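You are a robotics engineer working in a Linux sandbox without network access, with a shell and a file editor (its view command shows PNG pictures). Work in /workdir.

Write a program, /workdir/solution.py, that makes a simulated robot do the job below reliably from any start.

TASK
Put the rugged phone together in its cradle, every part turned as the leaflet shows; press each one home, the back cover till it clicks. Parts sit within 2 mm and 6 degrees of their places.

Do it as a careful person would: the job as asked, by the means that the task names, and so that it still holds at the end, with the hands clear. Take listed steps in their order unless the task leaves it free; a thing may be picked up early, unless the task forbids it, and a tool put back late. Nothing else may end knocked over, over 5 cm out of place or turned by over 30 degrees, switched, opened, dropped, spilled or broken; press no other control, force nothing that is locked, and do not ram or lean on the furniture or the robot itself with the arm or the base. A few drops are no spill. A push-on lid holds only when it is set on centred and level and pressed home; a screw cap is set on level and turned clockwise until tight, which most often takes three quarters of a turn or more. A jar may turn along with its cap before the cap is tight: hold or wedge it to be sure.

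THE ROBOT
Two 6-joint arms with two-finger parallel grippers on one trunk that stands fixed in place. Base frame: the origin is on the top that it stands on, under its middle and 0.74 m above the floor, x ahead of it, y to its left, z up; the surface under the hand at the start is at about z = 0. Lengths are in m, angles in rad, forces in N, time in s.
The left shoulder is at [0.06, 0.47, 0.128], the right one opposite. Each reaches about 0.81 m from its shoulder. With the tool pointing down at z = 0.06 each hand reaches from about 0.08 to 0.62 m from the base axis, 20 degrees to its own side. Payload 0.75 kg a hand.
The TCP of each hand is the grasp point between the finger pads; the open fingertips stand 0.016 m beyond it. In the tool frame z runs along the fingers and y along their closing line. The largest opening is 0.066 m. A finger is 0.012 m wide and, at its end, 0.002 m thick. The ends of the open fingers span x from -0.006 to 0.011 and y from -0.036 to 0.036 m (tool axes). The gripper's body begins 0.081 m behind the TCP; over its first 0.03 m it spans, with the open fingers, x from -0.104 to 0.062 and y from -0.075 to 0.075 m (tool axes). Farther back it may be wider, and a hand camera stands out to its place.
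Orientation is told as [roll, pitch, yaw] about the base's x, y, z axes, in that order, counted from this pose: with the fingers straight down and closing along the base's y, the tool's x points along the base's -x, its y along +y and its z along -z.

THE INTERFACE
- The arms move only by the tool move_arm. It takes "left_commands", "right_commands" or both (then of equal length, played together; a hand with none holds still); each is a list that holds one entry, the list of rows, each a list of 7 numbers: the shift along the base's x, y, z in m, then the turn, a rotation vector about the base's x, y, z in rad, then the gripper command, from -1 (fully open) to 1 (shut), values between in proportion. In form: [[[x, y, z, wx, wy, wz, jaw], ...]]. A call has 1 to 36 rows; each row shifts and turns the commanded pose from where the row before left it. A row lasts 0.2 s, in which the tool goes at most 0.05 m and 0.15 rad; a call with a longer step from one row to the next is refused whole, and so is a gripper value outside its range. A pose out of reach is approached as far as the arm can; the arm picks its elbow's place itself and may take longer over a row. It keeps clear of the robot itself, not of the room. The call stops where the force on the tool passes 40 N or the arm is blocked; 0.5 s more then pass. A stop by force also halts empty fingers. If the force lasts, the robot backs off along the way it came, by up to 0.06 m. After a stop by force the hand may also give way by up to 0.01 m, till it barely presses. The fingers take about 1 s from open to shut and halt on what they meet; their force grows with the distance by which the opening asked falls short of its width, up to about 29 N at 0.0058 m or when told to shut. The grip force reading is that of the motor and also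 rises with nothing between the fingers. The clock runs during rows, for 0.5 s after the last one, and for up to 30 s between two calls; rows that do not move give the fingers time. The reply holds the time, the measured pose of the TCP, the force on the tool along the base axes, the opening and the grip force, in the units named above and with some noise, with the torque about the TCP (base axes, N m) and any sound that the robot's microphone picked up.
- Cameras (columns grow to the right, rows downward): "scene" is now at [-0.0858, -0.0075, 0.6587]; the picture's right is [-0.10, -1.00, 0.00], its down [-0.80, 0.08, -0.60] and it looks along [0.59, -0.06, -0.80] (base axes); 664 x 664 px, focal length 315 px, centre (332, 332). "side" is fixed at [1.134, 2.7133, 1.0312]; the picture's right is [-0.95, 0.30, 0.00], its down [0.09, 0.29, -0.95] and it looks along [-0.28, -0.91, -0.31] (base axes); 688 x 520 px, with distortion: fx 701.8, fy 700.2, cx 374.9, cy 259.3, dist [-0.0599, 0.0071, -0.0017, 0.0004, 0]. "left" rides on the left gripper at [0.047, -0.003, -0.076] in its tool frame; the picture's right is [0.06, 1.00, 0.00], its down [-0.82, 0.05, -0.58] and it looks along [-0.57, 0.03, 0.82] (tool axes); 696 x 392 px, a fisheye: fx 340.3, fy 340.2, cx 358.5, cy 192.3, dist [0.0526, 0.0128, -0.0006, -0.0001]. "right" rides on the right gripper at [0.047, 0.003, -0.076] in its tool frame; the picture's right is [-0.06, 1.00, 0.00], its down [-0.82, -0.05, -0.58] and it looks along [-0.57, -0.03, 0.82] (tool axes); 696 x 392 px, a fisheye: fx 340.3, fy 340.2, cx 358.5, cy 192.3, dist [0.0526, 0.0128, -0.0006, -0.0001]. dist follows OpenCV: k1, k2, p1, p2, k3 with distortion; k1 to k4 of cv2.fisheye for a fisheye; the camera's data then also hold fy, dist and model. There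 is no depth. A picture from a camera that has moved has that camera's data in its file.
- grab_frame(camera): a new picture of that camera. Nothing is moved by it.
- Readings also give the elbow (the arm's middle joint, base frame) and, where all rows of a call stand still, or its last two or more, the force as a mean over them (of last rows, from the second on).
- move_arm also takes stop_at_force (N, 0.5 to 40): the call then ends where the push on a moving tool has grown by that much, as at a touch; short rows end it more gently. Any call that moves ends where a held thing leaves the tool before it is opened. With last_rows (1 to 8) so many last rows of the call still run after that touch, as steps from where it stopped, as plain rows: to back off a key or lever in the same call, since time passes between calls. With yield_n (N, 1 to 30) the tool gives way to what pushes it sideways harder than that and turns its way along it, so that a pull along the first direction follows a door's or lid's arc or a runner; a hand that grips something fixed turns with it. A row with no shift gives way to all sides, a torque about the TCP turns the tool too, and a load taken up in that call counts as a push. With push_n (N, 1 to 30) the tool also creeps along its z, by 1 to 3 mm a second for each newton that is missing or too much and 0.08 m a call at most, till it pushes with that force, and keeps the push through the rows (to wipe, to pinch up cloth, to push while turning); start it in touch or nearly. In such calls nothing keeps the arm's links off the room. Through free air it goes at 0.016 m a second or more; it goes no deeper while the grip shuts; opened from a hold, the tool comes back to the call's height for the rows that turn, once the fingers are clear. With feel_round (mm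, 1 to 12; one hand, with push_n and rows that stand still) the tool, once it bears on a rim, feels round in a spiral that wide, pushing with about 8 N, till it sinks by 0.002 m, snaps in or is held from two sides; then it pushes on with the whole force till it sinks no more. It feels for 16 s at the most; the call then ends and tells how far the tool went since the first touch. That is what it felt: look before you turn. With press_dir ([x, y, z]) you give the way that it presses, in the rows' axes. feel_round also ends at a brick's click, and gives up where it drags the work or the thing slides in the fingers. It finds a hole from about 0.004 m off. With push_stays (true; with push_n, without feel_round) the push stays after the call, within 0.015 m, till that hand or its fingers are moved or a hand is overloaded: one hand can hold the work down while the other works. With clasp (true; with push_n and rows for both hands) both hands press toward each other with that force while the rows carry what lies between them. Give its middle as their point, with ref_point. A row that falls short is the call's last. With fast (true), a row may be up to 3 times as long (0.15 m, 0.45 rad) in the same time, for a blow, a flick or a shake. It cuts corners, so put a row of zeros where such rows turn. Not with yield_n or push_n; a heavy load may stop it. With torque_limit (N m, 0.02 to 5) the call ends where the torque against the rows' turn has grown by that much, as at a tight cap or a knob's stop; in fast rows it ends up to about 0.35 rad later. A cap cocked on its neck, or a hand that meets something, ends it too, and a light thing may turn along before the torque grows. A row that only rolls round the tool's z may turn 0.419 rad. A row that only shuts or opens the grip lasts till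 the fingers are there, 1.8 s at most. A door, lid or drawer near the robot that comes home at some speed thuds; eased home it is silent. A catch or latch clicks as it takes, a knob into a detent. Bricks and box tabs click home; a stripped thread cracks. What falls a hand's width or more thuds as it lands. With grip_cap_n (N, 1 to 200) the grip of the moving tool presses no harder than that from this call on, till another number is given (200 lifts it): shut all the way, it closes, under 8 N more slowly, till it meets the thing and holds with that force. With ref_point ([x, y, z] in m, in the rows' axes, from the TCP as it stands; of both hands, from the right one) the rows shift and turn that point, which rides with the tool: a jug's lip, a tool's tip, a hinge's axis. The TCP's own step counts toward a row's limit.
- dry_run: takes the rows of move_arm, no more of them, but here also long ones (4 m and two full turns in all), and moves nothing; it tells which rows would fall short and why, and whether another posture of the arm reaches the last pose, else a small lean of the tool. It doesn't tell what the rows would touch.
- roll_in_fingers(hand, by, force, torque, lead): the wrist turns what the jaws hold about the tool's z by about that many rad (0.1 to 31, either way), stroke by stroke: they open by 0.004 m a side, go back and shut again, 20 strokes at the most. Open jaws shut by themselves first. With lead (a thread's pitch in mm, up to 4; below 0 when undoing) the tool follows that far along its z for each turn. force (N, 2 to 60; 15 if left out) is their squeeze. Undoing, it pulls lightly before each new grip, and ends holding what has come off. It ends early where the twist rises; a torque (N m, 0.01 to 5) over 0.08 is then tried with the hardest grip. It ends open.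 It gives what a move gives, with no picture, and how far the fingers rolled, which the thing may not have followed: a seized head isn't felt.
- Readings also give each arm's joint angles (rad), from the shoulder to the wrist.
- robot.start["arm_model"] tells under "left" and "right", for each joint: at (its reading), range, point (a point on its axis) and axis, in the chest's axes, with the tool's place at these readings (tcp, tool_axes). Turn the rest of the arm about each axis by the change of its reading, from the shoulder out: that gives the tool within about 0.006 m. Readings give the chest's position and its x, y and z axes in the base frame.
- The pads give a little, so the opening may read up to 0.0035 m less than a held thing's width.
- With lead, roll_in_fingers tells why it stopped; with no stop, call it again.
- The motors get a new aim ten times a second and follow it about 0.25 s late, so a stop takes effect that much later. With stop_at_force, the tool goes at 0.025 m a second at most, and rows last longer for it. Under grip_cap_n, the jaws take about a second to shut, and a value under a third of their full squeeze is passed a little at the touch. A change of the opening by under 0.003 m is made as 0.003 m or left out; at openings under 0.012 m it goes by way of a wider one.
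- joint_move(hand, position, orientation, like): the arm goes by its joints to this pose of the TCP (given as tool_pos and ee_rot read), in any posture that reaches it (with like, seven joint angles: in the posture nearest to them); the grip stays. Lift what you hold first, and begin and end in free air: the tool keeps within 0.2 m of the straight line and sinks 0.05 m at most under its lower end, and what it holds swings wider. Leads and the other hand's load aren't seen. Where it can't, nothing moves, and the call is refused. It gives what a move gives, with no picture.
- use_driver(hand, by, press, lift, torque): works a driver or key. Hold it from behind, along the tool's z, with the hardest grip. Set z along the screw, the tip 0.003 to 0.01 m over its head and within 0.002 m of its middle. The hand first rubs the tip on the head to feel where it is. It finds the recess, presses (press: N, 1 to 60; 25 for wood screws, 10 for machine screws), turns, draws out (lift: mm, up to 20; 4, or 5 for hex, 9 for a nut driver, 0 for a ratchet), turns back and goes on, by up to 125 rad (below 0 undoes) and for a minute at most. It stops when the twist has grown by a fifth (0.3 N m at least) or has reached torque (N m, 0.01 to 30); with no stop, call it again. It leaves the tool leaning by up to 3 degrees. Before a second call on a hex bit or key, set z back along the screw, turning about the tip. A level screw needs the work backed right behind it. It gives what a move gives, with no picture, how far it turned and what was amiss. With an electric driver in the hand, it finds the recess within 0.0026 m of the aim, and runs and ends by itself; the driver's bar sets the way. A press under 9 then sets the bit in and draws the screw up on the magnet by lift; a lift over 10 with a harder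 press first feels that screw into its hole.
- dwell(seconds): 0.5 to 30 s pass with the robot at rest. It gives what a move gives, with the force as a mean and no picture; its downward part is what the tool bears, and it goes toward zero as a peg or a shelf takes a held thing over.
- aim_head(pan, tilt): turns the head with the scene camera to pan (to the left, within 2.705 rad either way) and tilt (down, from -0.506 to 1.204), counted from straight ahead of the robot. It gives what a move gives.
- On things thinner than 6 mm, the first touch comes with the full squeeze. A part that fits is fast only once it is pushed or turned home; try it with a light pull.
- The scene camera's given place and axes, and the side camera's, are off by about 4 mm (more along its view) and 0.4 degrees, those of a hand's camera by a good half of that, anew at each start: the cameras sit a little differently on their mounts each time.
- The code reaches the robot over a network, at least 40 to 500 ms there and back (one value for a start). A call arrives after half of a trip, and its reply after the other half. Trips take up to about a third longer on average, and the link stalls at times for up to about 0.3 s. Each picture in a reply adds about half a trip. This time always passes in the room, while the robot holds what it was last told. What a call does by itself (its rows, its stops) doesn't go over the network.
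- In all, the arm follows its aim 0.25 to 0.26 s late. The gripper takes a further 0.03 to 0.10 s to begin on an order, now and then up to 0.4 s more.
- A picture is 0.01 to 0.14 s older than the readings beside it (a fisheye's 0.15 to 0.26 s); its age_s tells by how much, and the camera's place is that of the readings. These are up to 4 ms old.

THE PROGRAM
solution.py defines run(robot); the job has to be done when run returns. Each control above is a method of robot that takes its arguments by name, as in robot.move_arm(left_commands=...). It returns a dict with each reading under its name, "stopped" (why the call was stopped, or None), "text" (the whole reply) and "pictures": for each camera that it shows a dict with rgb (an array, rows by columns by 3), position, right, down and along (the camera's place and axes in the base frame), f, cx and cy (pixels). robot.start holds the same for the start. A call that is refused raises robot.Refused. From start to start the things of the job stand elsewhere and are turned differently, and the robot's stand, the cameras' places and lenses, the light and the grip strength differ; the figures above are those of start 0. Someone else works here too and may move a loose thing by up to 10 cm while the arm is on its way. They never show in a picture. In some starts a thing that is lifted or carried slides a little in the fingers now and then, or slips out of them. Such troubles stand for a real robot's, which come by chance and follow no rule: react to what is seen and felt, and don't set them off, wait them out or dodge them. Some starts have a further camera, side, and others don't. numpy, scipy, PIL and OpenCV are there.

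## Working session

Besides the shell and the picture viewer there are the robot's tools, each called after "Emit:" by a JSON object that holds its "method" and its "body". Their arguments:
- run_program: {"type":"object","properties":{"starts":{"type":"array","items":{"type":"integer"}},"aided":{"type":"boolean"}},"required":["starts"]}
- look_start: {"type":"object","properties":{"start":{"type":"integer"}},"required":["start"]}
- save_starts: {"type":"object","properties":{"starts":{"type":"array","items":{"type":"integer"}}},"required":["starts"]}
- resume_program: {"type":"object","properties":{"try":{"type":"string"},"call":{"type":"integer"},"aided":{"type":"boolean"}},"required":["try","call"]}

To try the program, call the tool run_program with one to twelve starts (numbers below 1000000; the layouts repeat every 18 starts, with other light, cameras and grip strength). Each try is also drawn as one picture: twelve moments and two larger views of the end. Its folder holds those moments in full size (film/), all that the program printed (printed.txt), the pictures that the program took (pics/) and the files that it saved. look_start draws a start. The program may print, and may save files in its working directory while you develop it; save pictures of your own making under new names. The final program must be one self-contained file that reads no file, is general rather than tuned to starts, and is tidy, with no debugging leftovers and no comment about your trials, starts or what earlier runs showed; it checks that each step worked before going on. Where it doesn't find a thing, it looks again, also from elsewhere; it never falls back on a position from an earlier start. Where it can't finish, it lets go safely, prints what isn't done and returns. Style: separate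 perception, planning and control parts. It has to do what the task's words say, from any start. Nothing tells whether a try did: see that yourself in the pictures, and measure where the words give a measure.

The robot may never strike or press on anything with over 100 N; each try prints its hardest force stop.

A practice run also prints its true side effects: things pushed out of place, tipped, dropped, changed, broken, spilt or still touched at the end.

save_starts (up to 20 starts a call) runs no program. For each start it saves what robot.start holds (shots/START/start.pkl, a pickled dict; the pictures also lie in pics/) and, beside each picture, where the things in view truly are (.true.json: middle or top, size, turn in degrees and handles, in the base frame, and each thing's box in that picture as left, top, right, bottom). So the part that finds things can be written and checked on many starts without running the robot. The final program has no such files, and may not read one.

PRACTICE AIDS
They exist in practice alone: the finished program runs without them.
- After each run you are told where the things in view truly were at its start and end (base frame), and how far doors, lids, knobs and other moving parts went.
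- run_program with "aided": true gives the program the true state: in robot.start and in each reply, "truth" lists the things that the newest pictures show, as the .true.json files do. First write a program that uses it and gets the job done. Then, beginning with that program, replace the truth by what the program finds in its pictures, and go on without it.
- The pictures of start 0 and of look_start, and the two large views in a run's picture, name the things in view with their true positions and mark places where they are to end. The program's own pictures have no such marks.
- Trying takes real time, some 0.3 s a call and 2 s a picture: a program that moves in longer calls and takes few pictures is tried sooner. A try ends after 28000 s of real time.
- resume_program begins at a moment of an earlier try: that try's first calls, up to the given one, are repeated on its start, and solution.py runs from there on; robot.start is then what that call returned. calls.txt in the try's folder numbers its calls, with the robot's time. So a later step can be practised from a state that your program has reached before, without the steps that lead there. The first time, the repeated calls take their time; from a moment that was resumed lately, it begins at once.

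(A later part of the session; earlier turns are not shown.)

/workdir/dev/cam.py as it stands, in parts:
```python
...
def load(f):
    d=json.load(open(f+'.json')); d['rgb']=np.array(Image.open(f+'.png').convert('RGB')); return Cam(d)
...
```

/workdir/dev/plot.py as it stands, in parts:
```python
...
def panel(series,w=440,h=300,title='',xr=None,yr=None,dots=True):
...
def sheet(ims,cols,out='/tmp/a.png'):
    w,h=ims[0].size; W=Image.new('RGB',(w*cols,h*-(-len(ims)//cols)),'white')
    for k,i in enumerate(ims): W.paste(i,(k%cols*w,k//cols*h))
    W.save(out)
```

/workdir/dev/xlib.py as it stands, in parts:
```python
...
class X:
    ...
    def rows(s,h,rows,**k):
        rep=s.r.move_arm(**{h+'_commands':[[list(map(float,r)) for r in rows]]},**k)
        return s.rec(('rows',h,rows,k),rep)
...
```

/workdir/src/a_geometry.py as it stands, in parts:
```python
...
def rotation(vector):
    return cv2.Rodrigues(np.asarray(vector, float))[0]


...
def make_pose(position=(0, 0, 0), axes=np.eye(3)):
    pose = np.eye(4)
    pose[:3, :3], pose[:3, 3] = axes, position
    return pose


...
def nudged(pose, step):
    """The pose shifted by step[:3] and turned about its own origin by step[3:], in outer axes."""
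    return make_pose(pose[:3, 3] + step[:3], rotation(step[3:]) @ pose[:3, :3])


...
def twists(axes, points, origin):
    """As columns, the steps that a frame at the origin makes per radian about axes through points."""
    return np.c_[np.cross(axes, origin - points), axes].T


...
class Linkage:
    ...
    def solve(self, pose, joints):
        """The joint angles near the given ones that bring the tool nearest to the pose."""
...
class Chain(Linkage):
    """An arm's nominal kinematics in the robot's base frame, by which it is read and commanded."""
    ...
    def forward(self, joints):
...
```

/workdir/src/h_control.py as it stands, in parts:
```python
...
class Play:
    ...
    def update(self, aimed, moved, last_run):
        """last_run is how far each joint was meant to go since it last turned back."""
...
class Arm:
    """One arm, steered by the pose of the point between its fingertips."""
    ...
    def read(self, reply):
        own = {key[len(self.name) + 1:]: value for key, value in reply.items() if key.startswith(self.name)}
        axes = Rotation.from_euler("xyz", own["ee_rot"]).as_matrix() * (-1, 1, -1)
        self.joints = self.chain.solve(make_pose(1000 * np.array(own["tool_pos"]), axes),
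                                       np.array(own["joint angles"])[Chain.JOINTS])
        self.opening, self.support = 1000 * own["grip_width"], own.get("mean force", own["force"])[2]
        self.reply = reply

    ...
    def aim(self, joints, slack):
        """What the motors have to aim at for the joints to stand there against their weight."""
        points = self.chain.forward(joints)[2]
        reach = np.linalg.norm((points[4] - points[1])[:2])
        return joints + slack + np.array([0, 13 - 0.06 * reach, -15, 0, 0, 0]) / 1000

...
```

View /workdir/pics/a.png

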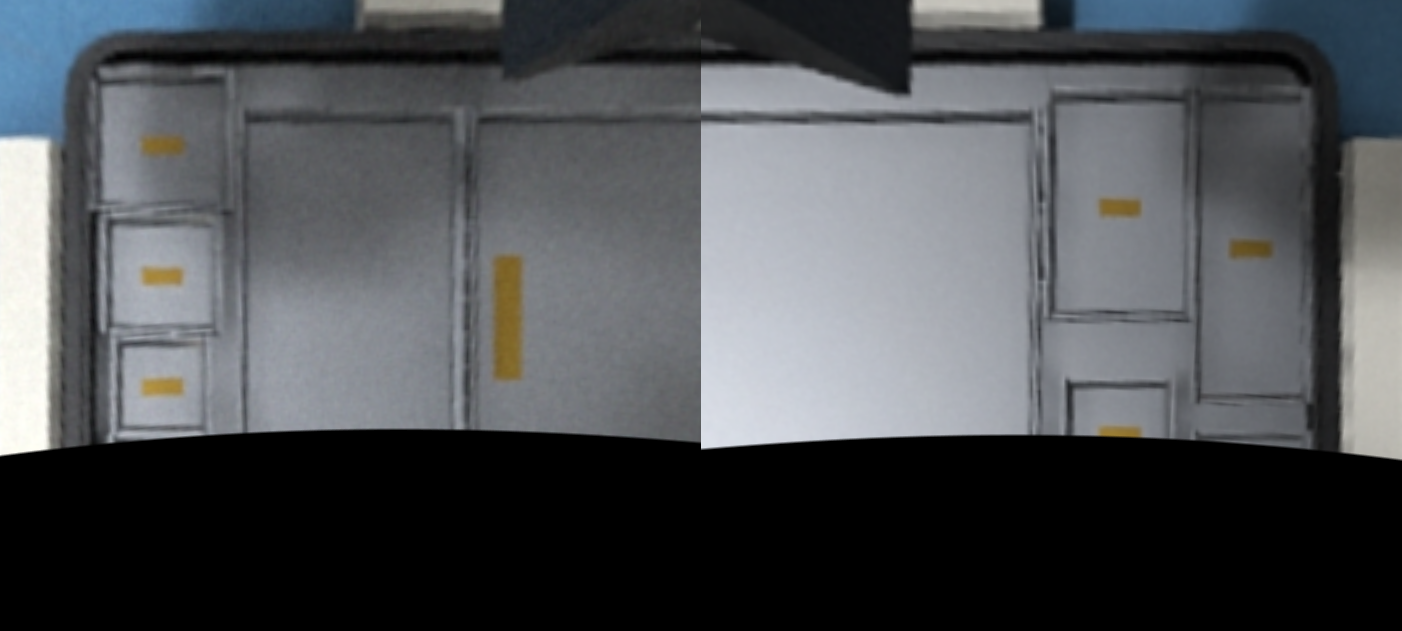

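```bash
cd /workdir; cat dev/plot.py; cat > dev/aims.py <<'EOF'
exec(open('/workdir/dev/lib.py').read())
def aims_of(run,start):
    L=pickle.load(open(run+'/log.pkl','rb')); S=pickle.load(open('/workdir/shots/%d/start.pkl'%start,'rb'))
    class R: pass
    r=R(); r.start=S; out={}
    for name in ('left','right'):
        a=Arm(r,name,np.eye(4)); cmd=a.chain.forward(a.joints)[0]; q=a.joints.copy(); rows=[]
        for n,(k,kw,rep) in enumerate(L,1):
            if k=='move_arm' and name+'_commands' in kw:
                path=[]
                for row in kw[name+'_commands'][0]:
                    cmd=nudged(cmd,np.r_[1000*np.array(row[:3]),row[3:6]]); q=a.chain.solve(cmd,q); path.append(q)
                a.read(rep); rows.append((n,np.array(path),a.joints.copy(),np.array(kw[name+'_commands'][0]),rep))
        out[name]=(a,rows)
    return out
if __name__=='__main__':
    A=aims_of(sys.argv[1],int(sys.argv[2])); a,rows=A[sys.argv[3]]
    for n,path,q,R,rep in rows:
        if int(sys.argv[4])<=n<=int(sys.argv[5]):
            pts=a.chain.forward(q)[2]
            print(n,len(R),'aim',(path[-1]*1000).round(0),'aim-q',((path[-1]-q)*1000).round(1),'reach %.0f'%np.linalg.norm((pts[4]-pts[1])[:2]), rep['left_force'], [l for l in rep['text'].split('\n') if not l.startswith(('left_', 'right_', 'time', 'chest', 'head ', 'left joints', 'right joints'))])
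EOF
ls shots; python3 dev/aims.py runs/018_start3 3 left 150 190
```

```text
import numpy as np
from PIL import Image,ImageDraw
COL=[(220,0,0),(0,150,0),(0,0,230),(200,130,0),(160,0,160),(0,160,160),(0,0,0),(130,130,130)]
def panel(series,w=440,h=300,title='',xr=None,yr=None,dots=True):
    im=Image.new('RGB',(w,h),'white'); d=ImageDraw.Draw(im)
    X=np.concatenate([np.asarray(s[0],float) for s in series]); Y=np.concatenate([np.asarray(s[1],float) for s in series])
    xr=xr or (X.min()-1e-9,X.max()+1e-9); yr=yr or (Y.min()-1e-9,Y.max()+1e-9)
    fx=lambda x:35+(x-xr[0])/(xr[1]-xr[0])*(w-45); fy=lambda y:h-18-(y-yr[0])/(yr[1]-yr[0])*(h-34)
    def ticks(r):
        st=10**np.floor(np.log10((r[1]-r[0])/4)); st*=[k for k in(1,2,5,10) if (r[1]-r[0])/(st*k)<=10][0]; return np.arange(np.ceil(r[0]/st),r[1]/st+1e-9)*st
    for t in ticks(xr): d.line([fx(t),16,fx(t),h-18],fill=(225,225,225)); d.text((fx(t)-8,h-15),'%g'%round(t,4),fill='black')
    for t in ticks(yr): d.line([35,fy(t),w-10,fy(t)],fill=(225,225,225)); d.text((2,fy(t)-5),'%g'%round(t,4),fill='black')
    for k,s in enumerate(series):
        c=COL[(s[2] if len(s)>2 else k)%8]; p=[(fx(x),fy(y)) for x,y in zip(s[0],s[1])]
        if dots!='only': d.line(p,fill=c)
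        if dots:
            for x,y in p: d.ellipse([x-1.5,y-1.5,x+1.5,y+1.5],fill=c)
    d.text((40,2),title,fill='black'); return im
def sheet(ims,cols,out='/tmp/a.png'):
    w,h=ims[0].size; W=Image.new('RGB',(w*cols,h*-(-len(ims)//cols)),'white')
    for k,i in enumerate(ims): W.paste(i,(k%cols*w,k//cols*h))
    W.save(out)
0
1
10
11
12
13
14
15
16
17
2
3
4
5
6
7
8
9
150 2 aim [1128.  639. 1280.  -70. 1192. 1110.] aim-q [  3.6  17.6 -21.1   1.5  19.9   5.1] reach 505 [0.3, -1.7, 7.2] []
151 3 aim [1128.  639. 1280.  -70. 1192. 1110.] aim-q [  3.5  18.2 -23.5   2.5  22.4   6.5] reach 504 [0.2, -0.2, 1.7] []
152 6 aim [1128.  603. 1247.  -71. 1232. 1110.] aim-q [  2.8 -12.3 -30.5   4.7  16.9   0.3] reach 506 [0.5, -0.8, -3.0] []
153 8 aim [1134.  592. 1221.  -79. 1276. 1119.] aim-q [  4.4 -11.3 -31.9   4.5  17.8   5.1] reach 507 [1.2, -1.2, -2.3] []
155 6 aim [1134.  626. 1243.  -79. 1253. 1119.] aim-q [  2.6  14.6 -16.6   6.   11.5   1.5] reach 508 [-0.2, 0.1, 0.9] []
156 2 aim [1128.  633. 1248.  -79. 1241. 1114.] aim-q [ -3.1  12.  -13.9   5.7  12.   -4. ] reach 508 [0.8, -1.8, 1.2] []
157 2 aim [1126.  633. 1257.  -79. 1231. 1113.] aim-q [ -5.8  13.2 -16.9   7.2  11.   -5.5] reach 507 [0.7, -0.3, 1.2] []
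158 2 aim [1125.  637. 1257.  -79. 1227. 1112.] aim-q [ -6.8  16.2 -21.2   6.8  13.1  -6.5] reach 507 [-0.1, -1.3, 1.2] []
159 2 aim [1124.  639. 1257.  -79. 1225. 1111.] aim-q [ -7.2  18.  -23.8   5.4  16.7  -6.4] reach 507 [-0.5, -0.4, 1.5] []
160 2 aim [1123.  641. 1256.  -79. 1224. 1110.] aim-q [ -6.3  19.9 -29.2   5.5  20.2  -5.9] reach 506 [0.1, -0.2, 0.3] []
161 6 aim [1123.  649. 1264.  -79. 1224. 1110.] aim-q [ -5.9  26.9 -21.6   4.4  22.2  -2.9] reach 506 [1.0, -0.9, 6.7] []
162 6 aim [1123.  657. 1272.  -79. 1224. 1110.] aim-q [ -4.8  35.6 -16.2   3.3  20.   -3.2] reach 506 [-0.6, 0.7, 10.9] []
163 6 aim [1123.  665. 1279.  -78. 1224. 1110.] aim-q [ -4.8  43.3 -10.8   3.1  23.8  -1. ] reach 506 [0.2, -1.4, 13.1] ['heard: snap']
164 6 aim [1122.  673. 1287.  -78. 1224. 1110.] aim-q [-4.9 51.2 -3.4  3.5 24.  -5. ] reach 506 [0.8, -1.4, 17.6] []
165 6 aim [1122.  681. 1295.  -78. 1224. 1110.] aim-q [-5.1 59.3  4.3  3.8 24.3 -3. ] reach 506 [0.8, -3.1, 23.7] []
166 6 aim [1122.  689. 1303.  -77. 1225. 1110.] aim-q [-4.8 66.6 13.1  2.2 23.2 -3.8] reach 506 [1.3, -2.3, 26.5] []
167 6 aim [1123.  649. 1264.  -79. 1224. 1110.] aim-q [ -3.8  19.7 -12.5   0.7   8.7  -1.2] reach 508 [-2.5, 3.4, 7.5] []
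168 6 aim [1123.  641. 1256.  -79. 1224. 1110.] aim-q [ -3.4  12.5 -21.1   0.4  10.8  -1. ] reach 508 [0.0, -0.4, 4.7] []
169 5 aim [1123.  605. 1232.  -79. 1253. 1111.] aim-q [ -2.  -11.2 -32.8  -0.2  19.5  -1.4] reach 508 [-0.1, -0.7, -2.6] []
170 7 aim [1133.  593. 1217.  -81. 1277. 1120.] aim-q [  2.8  -7.5 -32.    3.4  15.2   2.7] reach 507 [-0.3, 1.5, -1.5] []
172 25 aim [1052.  770.  913. -178. 1433. -459.] aim-q [  5.9  -3.7   1.2 -27.5 -15.3  13.4] reach 550 [-3.9, 4.1, -0.7] []
173 24 aim [  964.   846.   751.  -196.  1418. -1965.] aim-q [ -3.8 -47.4  82.9  -8.7 -85.4   6.4] reach 571 [-2.9, 4.8, -0.5] []
175 7 aim [  960.   892.   735.  -187.  1389. -1984.] aim-q [ -2.9 -39.3  70.5  -5.1 -76.4   5. ] reach 576 [-3.7, 5.5, -0.3] []
176 2 aim [  966.   894.   749.  -188.  1375. -1974.] aim-q [  4.  -44.6  83.1  -6.5 -82.   15.3] reach 577 [-2.0, 3.6, 0.2] []
177 2 aim [  968.   896.   760.  -189.  1363. -1970.] aim-q [  5.5 -41.2  88.   -6.8 -80.4  15.5] reach 577 [0.5, -0.8, 1.6] []
178 2 aim [  969.   898.   770.  -189.  1351. -1967.] aim-q [  6.2 -50.4  97.5  -8.1 -88.2  18.5] reach 578 [0.6, -1.7, 1.0] []
179 2 aim [  970.   898.   774.  -190.  1347. -1966.] aim-q [  6.4 -46.4  87.6  -8.  -82.8  15.7] reach 578 [1.9, -1.8, 1.0] []
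181 2 aim [  970.   900.   781.  -190.  1339. -1964.] aim-q [  6.  -47.2  88.8  -8.2 -83.   16.4] reach 578 [0.4, -1.5, 1.4] []
182 2 aim [  969.   900.   785.  -190.  1334. -1963.] aim-q [  5.8 -46.   91.4  -8.3 -86.8  17. ] reach 578 [1.6, -1.7, 2.8] []
183 2 aim [  969.   901.   789.  -190.  1329. -1962.] aim-q [  5.7 -45.1  87.5  -5.6 -90.   17.9] reach 577 [1.2, 0.6, 3.3] []
184 2 aim [  970.   901.   791.  -191.  1327. -1961.] aim-q [  7.6 -45.3  78.9  -6.6 -83.8  17.4] reach 577 [-0.1, -0.3, 0.0] []
185 3 aim [  970.   901.   791.  -191.  1327. -1961.] aim-q [ 14.2 -43.7  66.   -4.2 -92.6  14.7] reach 577 [-1.9, 5.7, 5.0] []
186 8 aim [  970.   867.   744.  -190.  1378. -1975.] aim-q [  5.3 -74.1  82.1  -6.7 -84.8   9.7] reach 577 [0.9, -2.7, -0.6] []
188 11 aim [ 1159.   566.  1330.  -197.  1108. -1965.] aim-q [  7.  -38.7  34.4  -9.5 -56.9   8.4] reach 504 [2.8, -5.2, -0.9] []
189 5 aim [ 1142.   594.  1329.  -197.  1104. -1975.] aim-q [ -3.1 -12.2  31.7  -9.7 -61.9   4.2] reach 503 [-2.3, 1.8, 1.4] []
```

```bash
cd /workdir; cat > dev/aims2.py <<'EOF'
exec(open('/workdir/dev/lib.py').read())
from scipy.optimize import least_squares
def collect(run,start):
    L=pickle.load(open(run+'/log.pkl','rb')); S=pickle.load(open('/workdir/shots/%d/start.pkl'%start,'rb'))
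    class R: pass
    r=R(); r.start=S; out={}
    for name in ('left','right'):
        a=Arm(r,name,np.eye(4)); q0=a.joints.copy(); cmd=a.chain.forward(a.joints)[0]; rows=[]
        for n,(k,kw,rep) in enumerate(L,1):
            if k=='move_arm' and name+'_commands' in kw:
                if rep['stopped']: break
                path=[]
                for row in kw[name+'_commands'][0]:
                    cmd=nudged(cmd,np.r_[1000*np.array(row[:3]),row[3:6]]); path.append(cmd)
                a.read(rep); rows.append(dict(n=n,path=path,q=a.joints.copy(),rows=np.array(kw[name+'_commands'][0]),F=np.array(rep[name+'_force']),t=rep['time']))
        out[name]=(a.chain,q0,rows)
    return out
D={}
for run,s in (('017_start0',0),('018_start1',1),('018_start2',2),('018_start3',3),('018_start4',4)):
    for name,(chain,q0,rows) in collect('runs/'+run,s).items():
        D[run,name]=(dict(vars(chain)),q0,rows); print(run,name,len(rows),q0.round(3))
pickle.dump(D,open('dev/aims.pkl','wb'))
EOF
python3 dev/aims2.py; python3 - <<'EOF'
import pickle
S=pickle.load(open('/workdir/shots/3/start.pkl','rb'))
print({k:v for k,v in S.items() if k not in('pictures','text','arm_model','truth')})
print(S['arm_model']['left'])
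EOF
```

```text
017_start0 left 455 [0.89 0.22 1.15 0.   1.8  0.89]
017_start0 right 388 [0.92 0.37 1.1  0.   1.69 0.91]
018_start1 left 392 [0.86 0.05 1.4  0.   1.71 0.86]
018_start1 right 337 [0.91 0.29 1.23 0.   1.65 0.9 ]
018_start2 left 314 [ 0.62  0.11  1.47 -0.    1.58  0.61]
018_start2 right 15 [0.94 0.41 1.03 0.   1.71 0.93]
018_start3 left 615 [0.89 0.2  1.36 0.   1.61 0.88]
018_start3 right 15 [0.74 0.25 1.28 0.   1.63 0.73]
018_start4 left 446 [0.69 0.05 1.55 0.   1.56 0.68]
018_start4 right 378 [0.94 0.48 0.93 0.   1.75 0.94]
{'stopped': None, 'time': 0.0, 'left_tool_pos': [0.3197, 0.1495, 0.2159], 'left_ee_rot': [0.016, 0.014, -0.005], 'left_force': [0.1, 0.0, -0.1], 'left_ft_torque': [0.04, 0.01, 0.02], 'left_grip_width': 0.066, 'left_finger_force': 0.1, 'left_joint angles': [0.89, 0.195, 0.0, 1.358, 0.0, 1.609, 0.883], 'left_elbow': [0.1339, 0.3788, 0.4109], 'right_tool_pos': [0.3748, -0.1814, 0.2161], 'right_ee_rot': [-0.012, 0.014, 0.007], 'right_force': [-0.1, 0.1, -0.8], 'right_ft_torque': [-0.04, 0.02, 0.0], 'right_grip_width': 0.066, 'right_finger_force': 0.1, 'right_joint angles': [0.742, 0.248, 0.0, 1.286, 0.002, 1.628, 0.733], 'right_elbow': [0.1571, -0.3809, 0.404], 'chest position': [0.0001, -0.0001, 0.1278], 'chest axes': [[1.0, 0.0, 0.0], [0.0, 1.0, 0.0], [0.0, 0.0, 1.0]], 'head pan, tilt': [-0.124, 0.916]}
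{'at': [0.88925, 0.196, 0.0, 1.35856, 0.00087, 1.6085, 0.88349], 'range': [[-3.05433, 3.05433], [-1.81514, 1.22173], [0.0, 0.0], [0.03491, 3.10669], [-3.05433, 3.05433], [-1.8326, 2.19911], [-3.05433, 3.05433]], 'point': [[0.06, 0.47, -0.048], [0.06, 0.47, 0.0], [0.06, 0.47, 0.0], [0.1336, 0.3793, 0.2827], [0.2596, 0.224, 0.2859], [0.3226, 0.1463, 0.2876], [0.3211, 0.148, 0.1828]], 'axis': [[0.0, 0.0, -1.0], [0.7766, 0.63, 0.0], [0.0, 0.0, 0.0], [0.7766, 0.63, 0.0], [-0.6299, 0.7765, -0.0163], [0.7766, 0.63, -0.0008], [0.0142, -0.0161, 0.9998]], 'slides': [False, False, False, False, False, False, False], 'tcp': [0.3198, 0.1495, 0.0879], 'tool_axes': [[-0.9999, 0.005, 0.0135], [0.0052, 0.9999, 0.0161], [-0.0134, 0.0161, -0.9998]]}
```

```bash
cd /workdir; cat > dev/aims3.py <<'EOF'
exec(open('/workdir/dev/lib.py').read())
sys.path.insert(0,'dev'); from plot import *
D=pickle.load(open('dev/aims.pkl','rb'))
def chain_of(d):
    c=Chain.__new__(Chain); c.__dict__.update(d); return c
# linear model: aim(q)+Jinv*offset - q = w*dir + sag features
keys=[k for k in D if len(D[k][2])>100]; X=[];Y=[];meta=[]
def feats(chain,q):
    T,ax,pts=chain.forward(q); g=lambda j,p:np.cross(ax[j],p-pts[j])[2]/1000
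    return [[1.0],[1,g(1,pts[2]),g(1,pts[4]),g(1,T[:3,3])],[1,g(2,pts[4]),g(2,T[:3,3])],[1,g(3,T[:3,3]),g(3,T[:3,3]+50*T[:3,0])-g(3,T[:3,3])],[1,g(4,T[:3,3]),g(4,T[:3,3]+50*T[:3,0])-g(4,T[:3,3])],[1.0]]
nf=[1,4,3,3,3,1]; off=np.r_[0,np.cumsum(np.array(nf)+1)]; N=off[-1]+6*len(keys)
offs={k:np.zeros(6) for k in keys}
def corrected(k,P):
    o=offs[k]; return make_pose(P[:3,3]+o[:3],P[:3,:3]@rotation(o[3:]))
for it in range(3):
    X=[];Y=[];meta=[]
    for ki,k in enumerate(keys):
        chain=chain_of(D[k][0]); prevq=D[k][1]; preva=prevq
        for r in D[k][2]:
            P=corrected(k,r['path'][-1]); a=chain.solve(P,r['q']); 
            back=chain.solve(corrected(k,r['path'][max(0,len(r['path'])-5)]),a)
            T,ax,pts=chain.forward(a); Ji=np.linalg.inv(twists(ax,pts,T[:3,3])); Ji[:,3:]=Ji[:,3:]@T[:3,:3]
            f=feats(chain,r['q']); r['aim']=a
            if np.linalg.norm(r['F'])<6 and len(r['rows'])>4 and abs(r['q']-prevq).max()>0.02:
              for j in range(6):
                d=a[j]-back[j]
                if abs(d)>0.008 and (r['q'][j]-prevq[j])*np.sign(d)>0.012:
                    x=np.zeros(N); x[off[j]]=np.sign(d); x[off[j]+1:off[j+1]]=f[j]; x[off[-1]+6*ki:off[-1]+6*ki+6]=-Ji[j]
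                    X.append(x); Y.append(a[j]-r['q'][j]); meta.append((ki,j,r['n'],np.linalg.norm((pts[4]-pts[1])[:2]),np.sign(d)))
            prevq=r['q']
    X=np.array(X);Y=np.array(Y);meta=np.array(meta)
    reg=np.zeros(N)+1e-6; reg[off[-1]:]=np.tile([1e-8]*3+[1e-4]*3,len(keys))
    p=np.linalg.solve(X.T@X+np.diag(reg),X.T@Y)
    for ki,k in enumerate(keys): offs[k]+=p[off[-1]+6*ki:off[-1]+6*ki+6]
res=Y-X@p
for j in range(6): print(j,(p[off[j]:off[j+1]]*1000).round(1),'res %.1f n %d'%(1000*res[meta[:,1]==j].std(),(meta[:,1]==j).sum()))
for k in keys:
    chain=chain_of(D[k][0]); P=corrected(k,chain.forward(D[k][1])[0]); print(k,(offs[k]*[1,1,1,1000,1000,1000]).round(1),P[:3,3].round(1),(1000*Rotation.from_matrix(P[:3,:3]*(-1,1,-1)).as_rotvec()).round(1))
ims=[panel([(meta[m,3],1000*(res[m]+p[off[j]]*meta[m,4]),ki) for ki in range(len(keys)) for m in [(meta[:,1]==j)&(meta[:,0]==ki)] if m.any()],title='joint %d'%j,dots='only') for j in range(6)]
sheet(ims,3,'pics/a.png'); pickle.dump((D,offs,p,off),open('dev/aims3.pkl','wb'))
EOF
python3 dev/aims3.py
```

```text
0 [ 5.3 -2.1] res 2.6 n 119
1 [ 11.4 -19.7 119.1 -75.9  27.3] res 3.5 n 358
2 [  6.7   6.9  73.7 -22.7] res 5.4 n 379
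3 [  2.4   2.1  86.  -63.4] res 2.9 n 14
4 [  1.7  -1.1  81.  -43. ] res 4.4 n 434
5 [  5.9 -51.7] res 3.6 n 228
('017_start0', 'left') [  0.8  -0.6   5.9  18.5 -12.7  50.6] [320.9 149.2 275.1] [ -0.8   1.7 -53.7]
('017_start0', 'right') [  1.5  -0.4   8.6 -23.6 -15.6 -48.8] [ 337.8 -103.8  223.3] [ 8.  -1.2 59.8]
('018_start1', 'left') [  1.4  -0.4   6.8  16.3 -15.   49.9] [301.  188.3 266. ] [ -2.7  -0.6 -53. ]
('018_start1', 'right') [  0.8  -1.6   8.8 -14.9 -16.6 -50.4] [ 329.7 -125.6  224.3] [ 1.3 -0.2 60.5]
('018_start2', 'left') [  1.1  -0.9   6.4  12.6 -18.6  51.1] [378.  244.7 222.1] [  0.9   0.8 -55.2]
('018_start3', 'left') [  1.9   0.7   6.8  20.9 -13.   47.2] [321.6 150.2 222.7] [ -5.2   1.4 -52.3]
('018_start4', 'left') [  0.5   1.    6.3  10.1 -17.5  48.2] [345.4 236.6 221.9] [  3.5   0.8 -52.3]
('018_start4', 'right') [  0.7   0.2   9.6 -21.8 -17.5 -48.8] [343.1 -78.6 224.3] [ 4.2 -3.1 56. ]
```

View /workdir/pics/a.png

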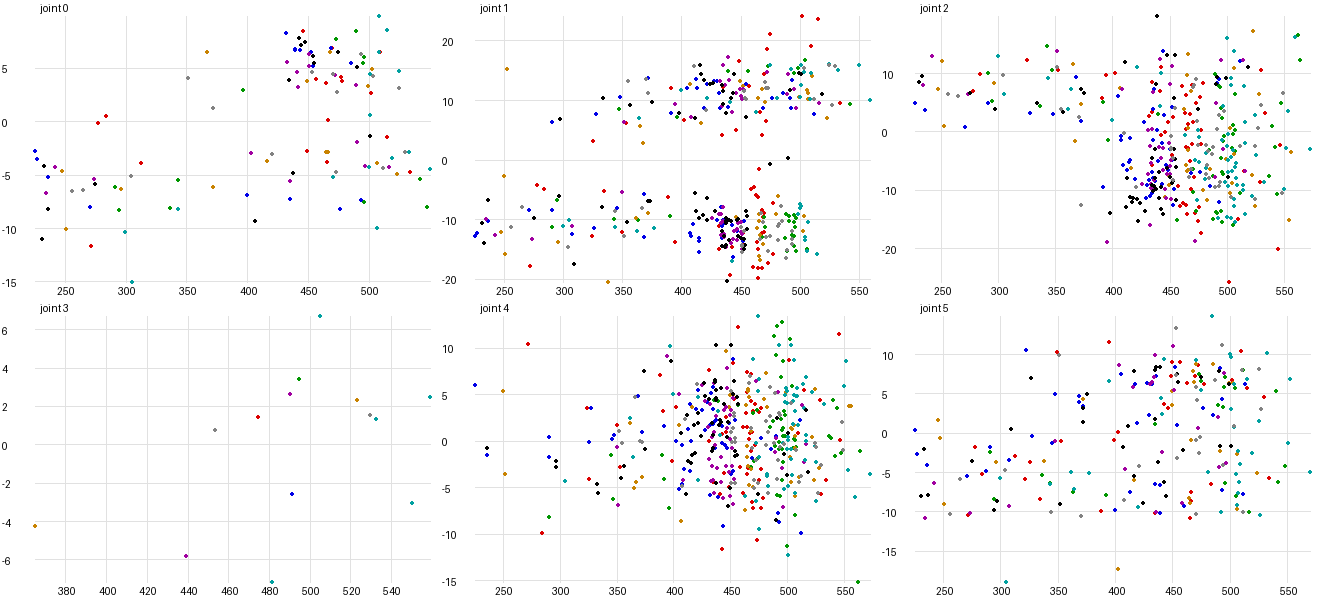

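```bash
cd /workdir; cat > dev/aims4.py <<'EOF'
exec(open('/workdir/dev/lib.py').read())
sys.path.insert(0,'dev'); from plot import *
D,offs,p,off=pickle.load(open('dev/aims3.pkl','rb'))
def chain_of(d):
    c=Chain.__new__(Chain); c.__dict__.update(d); return c
def feats(chain,q):
    T,ax,pts=chain.forward(q); g=lambda j,p:np.cross(ax[j],p-pts[j])[2]/1000
    return [[1.0],[1,g(1,pts[2]),g(1,pts[4]),g(1,T[:3,3])],[1,g(2,pts[4]),g(2,T[:3,3])],[1,g(3,T[:3,3]),g(3,T[:3,3]+50*T[:3,0])-g(3,T[:3,3])],[1,g(4,T[:3,3]),g(4,T[:3,3]+50*T[:3,0])-g(4,T[:3,3])],[1.0]]
k=('018_start4','left'); chain=chain_of(D[k][0]); R0=chain.forward(D[k][1])[0][:3,:3]; L=np.diag([-1.,1,-1])
out=[]
for r in D[k][2]:
    f=feats(chain,r['q']); e=np.array([r['aim'][j]-r['q'][j]-np.dot(f[j],p[off[j]+1:off[j+1]]) for j in range(6)])
    R=r['path'][-1][:3,:3]@R0.T
    if 50<r['n']<150: print(r['n'],len(r['rows']),'turn',(1000*r['rows'][:,3:6].sum(0)).round(1),'e',(1000*e).round(1),'rpy',(1000*Rotation.from_matrix(R).as_euler('xyz')).round(1),'F %.0f'%r['F'][2])
EOF
python3 dev/aims4.py
```

```text
53 18 turn [ 14.8  11.5 119.5] e [  4.3  11.5 -10.   -2.4   4.8  24.4] rpy [  1.9  11.2 133.5] F -0
55 6 turn [ 5.2  5.1 26.8] e [ 4.   9.4 11.8 -0.4 -0.8 24.1] rpy [  7.7  15.5 160.5] F 1
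56 2 turn [0. 0. 0.] e [-2.3  9.6 11.6 -0.6 -0.7 17.9] rpy [  7.7  15.5 160.5] F 1
57 2 turn [0. 0. 0.] e [-3.9  7.8 15.  -0.6 -2.3 16.3] rpy [  7.7  15.5 160.5] F 1
58 2 turn [0. 0. 0.] e [-4.2  8.2 12.8 -0.9 -3.4 15.1] rpy [  7.7  15.5 160.5] F 1
59 2 turn [0. 0. 0.] e [-4.5  8.9  9.4 -0.2 -1.3 13.6] rpy [  7.7  15.5 160.5] F 1
61 2 turn [0. 0. 0.] e [-3.9 10.5 10.1 -0.7  0.1 13.4] rpy [  7.7  15.5 160.5] F 1
62 2 turn [0. 0. 0.] e [-2.6  9.1  7.2 -1.7  2.4 15.2] rpy [  7.7  15.5 160.5] F 2
63 2 turn [0. 0. 0.] e [ 3.2 10.2  7.3 -1.6  1.2 21. ] rpy [  7.7  15.5 160.5] F 2
64 2 turn [0. 0. 0.] e [ 4.4  9.2  7.4 -1.  -0.1 21.8] rpy [  7.7  15.5 160.5] F 1
65 3 turn [0. 0. 0.] e [ 3.7  9.1  7.2 -1.   0.2 21.2] rpy [  7.7  15.5 160.5] F 5
66 8 turn [-21.1 -24.1  -0.3] e [  3.1 -14.3  -5.7   0.1   4.6  17.8] rpy [-16.9  -4.9 160. ] F -3
68 14 turn [  21.3    4.9 -145.5] e [ 5.5  7.2 -4.5 -2.1  2.6 22.6] rpy [ 5.6 -2.9 14.6] F -1
69 5 turn [ 11.2   3.9 -13.6] e [ 6.3  7.  16.8 -0.7 -6.1 12.3] rpy [16.9  0.8  1. ] F 1
71 2 turn [0. 0. 0.] e [ 5.3  8.1 17.3  1.3 -6.7 10.6] rpy [16.9  0.8  1. ] F 2
72 2 turn [0. 0. 0.] e [ 3.4  8.6 13.3  1.3 -3.2 10.6] rpy [16.9  0.8  1. ] F 1
73 2 turn [0. 0. 0.] e [-2.6  7.5 13.5  1.2 -2.2  6.6] rpy [16.9  0.8  1. ] F 1
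74 2 turn [0. 0. 0.] e [-3.3  7.7 15.2 -0.3 -5.9  6.6] rpy [16.9  0.8  1. ] F 2
75 2 turn [0. 0. 0.] e [-4.9  9.7 11.7  1.1 -2.6  4.4] rpy [16.9  0.8  1. ] F 2
76 2 turn [0. 0. 0.] e [-5.7  8.6 12.8 -0.3 -4.4  6.2] rpy [16.9  0.8  1. ] F 2
77 8 turn [-21.6 -11.4   0.6] e [ -4.6 -13.1  -7.7   1.5  10.3  16. ] rpy [ -4.8 -10.5   1.7] F -3
78 3 turn [13.4 28.1 15.4] e [-3.5  3.1  0.8  1.  -3.6 15.3] rpy [ 8.8 17.5 17.1] F 0
79 3 turn [-12.8 -16.1 -14.3] e [  8.2 -17.8  16.5  -4.5  -3.3  18.4] rpy [-4.2  1.6  2.6] F -0
80 5 turn [21.4 10.9 -0.4] e [ 5.4  8.8 13.3 -1.7 -1.1 19.2] rpy [17.3 12.4  2.4] F 2
82 2 turn [0. 0. 0.] e [-2.2  9.9 10.6 -1.4  1.9 12.5] rpy [17.3 12.4  2.4] F 1
83 2 turn [0. 0. 0.] e [-3.7 11.3  9.6 -1.4  1.6 13. ] rpy [17.3 12.4  2.4] F 2
84 2 turn [0. 0. 0.] e [-2.9 11.9  6.9 -1.9  2.4 14. ] rpy [17.3 12.4  2.4] F 1
85 2 turn [0. 0. 0.] e [ 4.2 11.7  5.9 -2.7  5.5 21.5] rpy [17.3 12.4  2.4] F 2
86 2 turn [0. 0. 0.] e [ 3.3 11.8  6.5 -0.8  3.4 19.7] rpy [17.3 12.4  2.4] F 1
87 2 turn [0. 0. 0.] e [ 4.2 12.6  5.9 -2.7  2.2 21.5] rpy [17.3 12.4  2.4] F 0
88 2 turn [0. 0. 0.] e [ 4.  13.6  3.3 -1.8  6.6 20.9] rpy [17.3 12.4  2.4] F 1
89 2 turn [0. 0. 0.] e [ 4.1 13.2  5.5 -1.7  2.6 21. ] rpy [17.3 12.4  2.4] F 3
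90 2 turn [0. 0. 0.] e [ 4.3 14.2  7.1 -2.2  0.8 21.3] rpy [17.3 12.4  2.4] F 4
91 2 turn [0. 0. 0.] e [ 4.3 15.2  8.5 -2.2 -1.5 21.3] rpy [17.3 12.4  2.4] F 7
92 2 turn [0. 0. 0.] e [ 3.5 16.9  9.  -0.3 -2.8 19.7] rpy [17.3 12.4  2.4] F 7
93 2 turn [0. 0. 0.] e [ 3.4 12.5  5.7 -0.3  5.  19.6] rpy [17.3 12.4  2.4] F 4
94 3 turn [0. 0. 0.] e [ 3.7 12.5  6.3  0.3  1.2 19.7] rpy [17.3 12.4  2.4] F 0
95 6 turn [-25.4 -13.   -0.1] e [  3.8 -15.   -8.3   0.1   6.4  22. ] rpy [-8.1 -0.6  2.2] F -3
96 8 turn [-7.   6.  10.2] e [  3.7 -15.2  -3.8   5.9  -0.9  21.1] rpy [-15.1   5.5  12.4] F -2
98 7 turn [30.  15.5 -8.3] e [  3.8   6.4  14.6  -1.  -10.   15.5] rpy [15.1 20.6  4.5] F 0
99 2 turn [0. 0. 0.] e [-4.5  9.1 13.  -0.3  0.8 12.8] rpy [15.1 20.6  4.5] F 1
100 2 turn [0. 0. 0.] e [-4.   8.5 15.1 -0.3 -0.6 11.3] rpy [15.1 20.6  4.5] F 2
101 2 turn [0. 0. 0.] e [-4.1  8.7 13.4 -1.7 -1.  12.8] rpy [15.1 20.6  4.5] F 1
102 2 turn [0. 0. 0.] e [-4.4  9.3 12.3  0.2  0.5 11.7] rpy [15.1 20.6  4.5] F 1
103 2 turn [0. 0. 0.] e [-4.1 10.5 10.7  0.2  0.9 12. ] rpy [15.1 20.6  4.5] F 2
104 6 turn [12.8  6.4 -0.1] e [-3.5 17.2 15.  -0.7  5.1 13. ] rpy [27.9 26.9  4.8] F 11
105 6 turn [12.8  6.4 -0.1] e [-3.3 24.3 22.4 -1.   4.9 15.2] rpy [40.8 33.2  5.1] F 14
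106 6 turn [12.8  6.4 -0.1] e [-3.6 31.9 28.5 -0.4  5.9 14.6] rpy [53.6 39.5  5.5] F 18
107 6 turn [12.8  6.4 -0.1] e [-3.5 39.2 35.1 -0.7  6.3 14.8] rpy [66.5 45.9  6. ] F 21
108 6 turn [12.8  6.4 -0.1] e [-3.6 46.2 42.9 -2.1  5.4 15.2] rpy [79.3 52.2  6.5] F 25
109 6 turn [12.8  6.3 -0.1] e [-3.6 55.3 46.6 -2.6  9.2 17.4] rpy [92.2 58.4  7.1] F 30
110 6 turn [-64.  -31.9   0.4] e [-3.2 21.2  9.4 -1.6  8.4 17.6] rpy [28.  26.9  4.8] F 9
111 6 turn [-12.8  -6.4   0.1] e [-3.  13.4  3.7 -1.2  7.6 17.7] rpy [15.1 20.6  4.5] F 7
112 5 turn [-31.1 -16.2  -0.4] e [ -2.5 -13.3  -8.6  -2.3   5.   18.3] rpy [-16.1   4.5   3.7] F -2
113 8 turn [ 8.2 -4.6  5.9] e [  7.6 -15.5  -7.5  -2.1   7.5  21.1] rpy [-7.9 -0.2  9.7] F -2
115 24 turn [  -4.9   -4.  1361.4] e [ -9.3 -12.   -7.    3.    2.6  14.3] rpy [ -13.5   15.3 1370.9] F -2
117 7 turn [25.2 27.3 43.5] e [-6.1  7.  12.2  0.1 -5.9 17.1] rpy [  17.9   -4.  1414.7] F 2
118 2 turn [0. 0. 0.] e [ 4.1  7.3 12.4 -0.7 -2.7 18.7] rpy [  17.9   -4.  1414.7] F 1
119 2 turn [0. 0. 0.] e [ 3.7  7.  13.2  0.4 -5.8 17.8] rpy [  17.9   -4.  1414.7] F 2
120 2 turn [0. 0. 0.] e [ 4.   7.9 12.3  0.4 -5.8 18.1] rpy [  17.9   -4.  1414.7] F 1
121 2 turn [0. 0. 0.] e [ 4.3 10.8  8.7  1.3 -3.2 17.9] rpy [  17.9   -4.  1414.7] F 2
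122 2 turn [0. 0. 0.] e [ 3.1  9.2  9.2  0.3 -3.9 17.2] rpy [  17.9   -4.  1414.7] F 2
124 2 turn [0. 0. 0.] e [-4.6  6.4 11.7 -0.3 -4.3  9.8] rpy [  17.9   -4.  1414.7] F 1
125 2 turn [0. 0. 0.] e [-6.7  5.8 14.   0.1 -5.1  7.4] rpy [  17.9   -4.  1414.7] F 2
126 2 turn [0. 0. 0.] e [-7.5  6.1 15.2  1.  -4.8  6.3] rpy [  17.9   -4.  1414.7] F 2
127 2 turn [0. 0. 0.] e [-7.7  5.3 12.   0.1 -2.6  6.5] rpy [  17.9   -4.  1414.7] F 1
128 3 turn [0. 0. 0.] e [-6.8  5.8 11.2  2.3 -3.1  8.2] rpy [  17.9   -4.  1414.7] F 1
129 8 turn [-16.  -25.1  -0.3] e [ -6.1 -13.   -5.6   3.2   0.7   8.4] rpy [  -9.4    7.9 1414.4] F -1
131 24 turn [   16.8    -2.5 -1411.5] e [  7.8  10.6 -13.1   1.    5.7   9.8] rpy [ -0.2 -16.1   3. ] F 0
132 4 turn [-6.2  3.5 -2. ] e [ 7.8  9.9 -7.9  1.6 -0.5 16.8] rpy [ -6.4 -12.5   1.1] F 0
134 2 turn [0. 0. 0.] e [-1.4  6.2  9.9  1.3 -1.2 13.8] rpy [ -6.4 -12.5   1.1] F 1
135 2 turn [0. 0. 0.] e [-4.5  6.4 14.   2.4 -2.9 12.2] rpy [ -6.4 -12.5   1.1] F 1
136 2 turn [0. 0. 0.] e [-4.2  5.6 10.6  2.4  1.2 12.4] rpy [ -6.4 -12.5   1.1] F 1
137 2 turn [0. 0. 0.] e [-3.6  4.8  8.9  1.3  1.1 13.5] rpy [ -6.4 -12.5   1.1] F 2
138 2 turn [0. 0. 0.] e [-4.   4.9  7.5  1.3  2.3 13. ] rpy [ -6.4 -12.5   1.1] F 0
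139 8 turn [-27.3 -13.1   0.7] e [ -4.  -14.6  -7.9   1.1   6.5  13.8] rpy [-33.7 -25.6   2.2] F -1
140 5 turn [33.4 11.1 10.3] e [ 9.5 11.3 -8.1 -5.2  6.7 30.2] rpy [ -0.3 -14.8  11.9] F 0
142 2 turn [0. 0. 0.] e [ 7.5  9.3 -1.3 -3.8  3.8 27.6] rpy [ -0.3 -14.8  11.9] F 1
143 2 turn [0. 0. 0.] e [-0.7  8.3  8.  -3.9  3.2 19.7] rpy [ -0.3 -14.8  11.9] F 1
144 2 turn [0. 0. 0.] e [-3.   8.4  8.7 -2.8  5.  16.8] rpy [ -0.3 -14.8  11.9] F 1
145 2 turn [0. 0. 0.] e [-3.   7.8  7.6 -4.9  6.  17.8] rpy [ -0.3 -14.8  11.9] F 0
146 2 turn [0. 0. 0.] e [-2.9  7.3  8.7 -4.   3.5 17.5] rpy [ -0.3 -14.8  11.9] F 1
147 2 turn [0. 0. 0.] e [ 5.2  7.4  8.1 -4.   4.  25.7] rpy [ -0.3 -14.8  11.9] F -0
148 8 turn [-28.4 -13.4   0.6] e [  4.1 -14.4  -2.8   0.8   4.6  21.8] rpy [-28.9 -27.8  13.2] F -2
149 6 turn [33.3  6.7  0.2] e [ 6.4 13.7 -3.8  0.7 10.9 15.2] rpy [  4.5 -21.6  12.6] F 1
```

```bash
cd /workdir; for r in 017_start0 018_start1 018_start4 018_start3; do grep -B1 ' grip ' runs/$r/notes.txt | grep -v '^--' | paste - - | python3 -c "
import sys,re,numpy as np
np.set_printoptions(suppress=True,precision=1,linewidth=200)
o=[]
for l in sys.stdin:
    a,b=[np.array(x.split(),float) for x in re.findall(r'\[([^\]]*)\]',l)]
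    o.append(np.r_[a[2],(b-a)[:3]])
print(np.array(o).T)
"; done; python3 - <<'EOF'
import pickle,numpy as np
np.set_printoptions(suppress=True,precision=1,linewidth=200)
L=pickle.load(open('/workdir/runs/018_start3/log.pkl','rb'))
for n in list(range(60,68))+list(range(452,458)):
    k,kw,rep=L[n-1]
    if k=='move_arm': print(n,rep['time'],1000*np.array(kw['left_commands'][0])[:,:3].sum(0),1000*np.array(rep['left_tool_pos']),rep['left_force'],rep['left_grip_width'],rep['left_finger_force'])
EOF
```

```text
[[-0.3  0.1 -0.4  0.  -0.5 -0.4  0.3 -0.1  0.8  1.2 -0.3  0.1 -0.3  0.1]
 [ 0.  -0.4  0.   0.4 -0.2  0.2  0.1  0.1 -0.5 -0.1  0.4 -0.2 -0.4  0.7]
 [ 0.8  0.6 -0.8  0.8 -0.1  0.1 -0.1 -0.  -0.4  0.6 -0.   1.1  0.5 -1.1]
 [ 0.7  0.4  0.5  2.4  0.3  0.2  0.6  1.   0.5  0.9  1.4  0.9  1.3  0.4]]
[[-0.3 -0.1  1.7 -0.2  0.2 -0.3 -0.3  0.3  0.1  0.3 -0.2 -0.4  0.7  0.3]
 [ 0.1  0.1 -0.   0.4  0.   0.8  1.1  0.4 -0.2  0.4  0.5  0.6 -0.1 -0.6]
 [ 0.   0.5  0.3  0.2  0.3 -0.8 -0.3 -0.7  0.2  0.5  0.  -0.1 -0.2 -0. ]
 [ 0.2  1.1  0.9  2.3  0.4  0.9  0.7  0.1  0.2  0.2  1.1  0.1  0.1 -0. ]]
[[ 0.   0.7  0.1  1.   0.1  0.5 -0.2  0.7 -0.4 -0.2 -0.3 -0.5 -0.1 -0. ]
 [-0.2  0.8  0.1  0.1 -0.6  0.3 -0.4  0.1 -0.3  0.1 -0.4 -0.8  0.3  0. ]
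 [ 0.2 -0.1  0.1  0.5 -0.3  0.4 -0.2  0.3  0.4  0.  -0.1  0.6 -0.2  1.3]
 [ 0.1  0.   0.3  0.9  0.3  0.3  0.7  0.2  1.   0.7  0.3  1.6  0.2  0.5]]
[[-0.2 -0.1  2.4  0.2  1.   0.6  0.1  0.2]
 [ 0.8 -0.1  6.7  0.5  0.8  0.1  0.3 -0. ]
 [-0.4  0.3 -0.6  0.3 -0.3  0.2 -0.1 -0. ]
 [ 1.8  0.3  3.1  0.5  0.6  0.3  0.9  0.6]]
61 152.8 [ 2.4  2.  -3.1] [433.9 131.5  37.7] [0.0, -0.3, 1.8] 0.0429 0.1
62 153.8 [ 0.4  0.5 -2.1] [434.2 131.3  35.5] [-0.8, 1.2, 0.8] 0.0429 0.0
63 154.8 [-0.   0.3 -1.2] [434.7 130.9  35.3] [0.1, 0.2, 0.8] 0.0429 0.1
64 155.9 [ 0.1  0.7 -1.1] [433.8 131.9  33.2] [0.3, -1.3, 0.9] 0.0429 0.1
65 157.3 [0. 0. 0.] [434.1 132.7  31.4] [1.5, -1.1, 5.4] 0.0277 33.3
66 159.5 [ 4.3 -3.7 36. ] [435.3 131.6  50.7] [0.4, 0.0, -1.9] 0.0277 33.2
452 645.8 [ 2.8  2.7 -2.2] [369.9 177.8  39.5] [0.2, -0.4, 0.9] 0.0279 0.0
453 646.8 [ 0.7  0.9 -1.2] [369.3 178.3  38.4] [-0.3, -0.4, 1.5] 0.0279 0.0
454 647.8 [ 0.5  0.1 -0.8] [369.2 178.5  38. ] [0.8, -0.6, 1.6] 0.0279 0.1
455 648.8 [ 0.4  0.1 -0.6] [370.1 179.   36.1] [-0.7, -0.1, 0.9] 0.0279 0.2
456 650.9 [0. 0. 0.] [370.4 179.8  35.5] [-0.6, 0.4, 0.9] 0.0128 32.3
457 653.1 [ 3.3 -2.7 29.5] [370.7 180.5  52.6] [-0.8, -0.5, -2.6] 0.0128 33.2
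```

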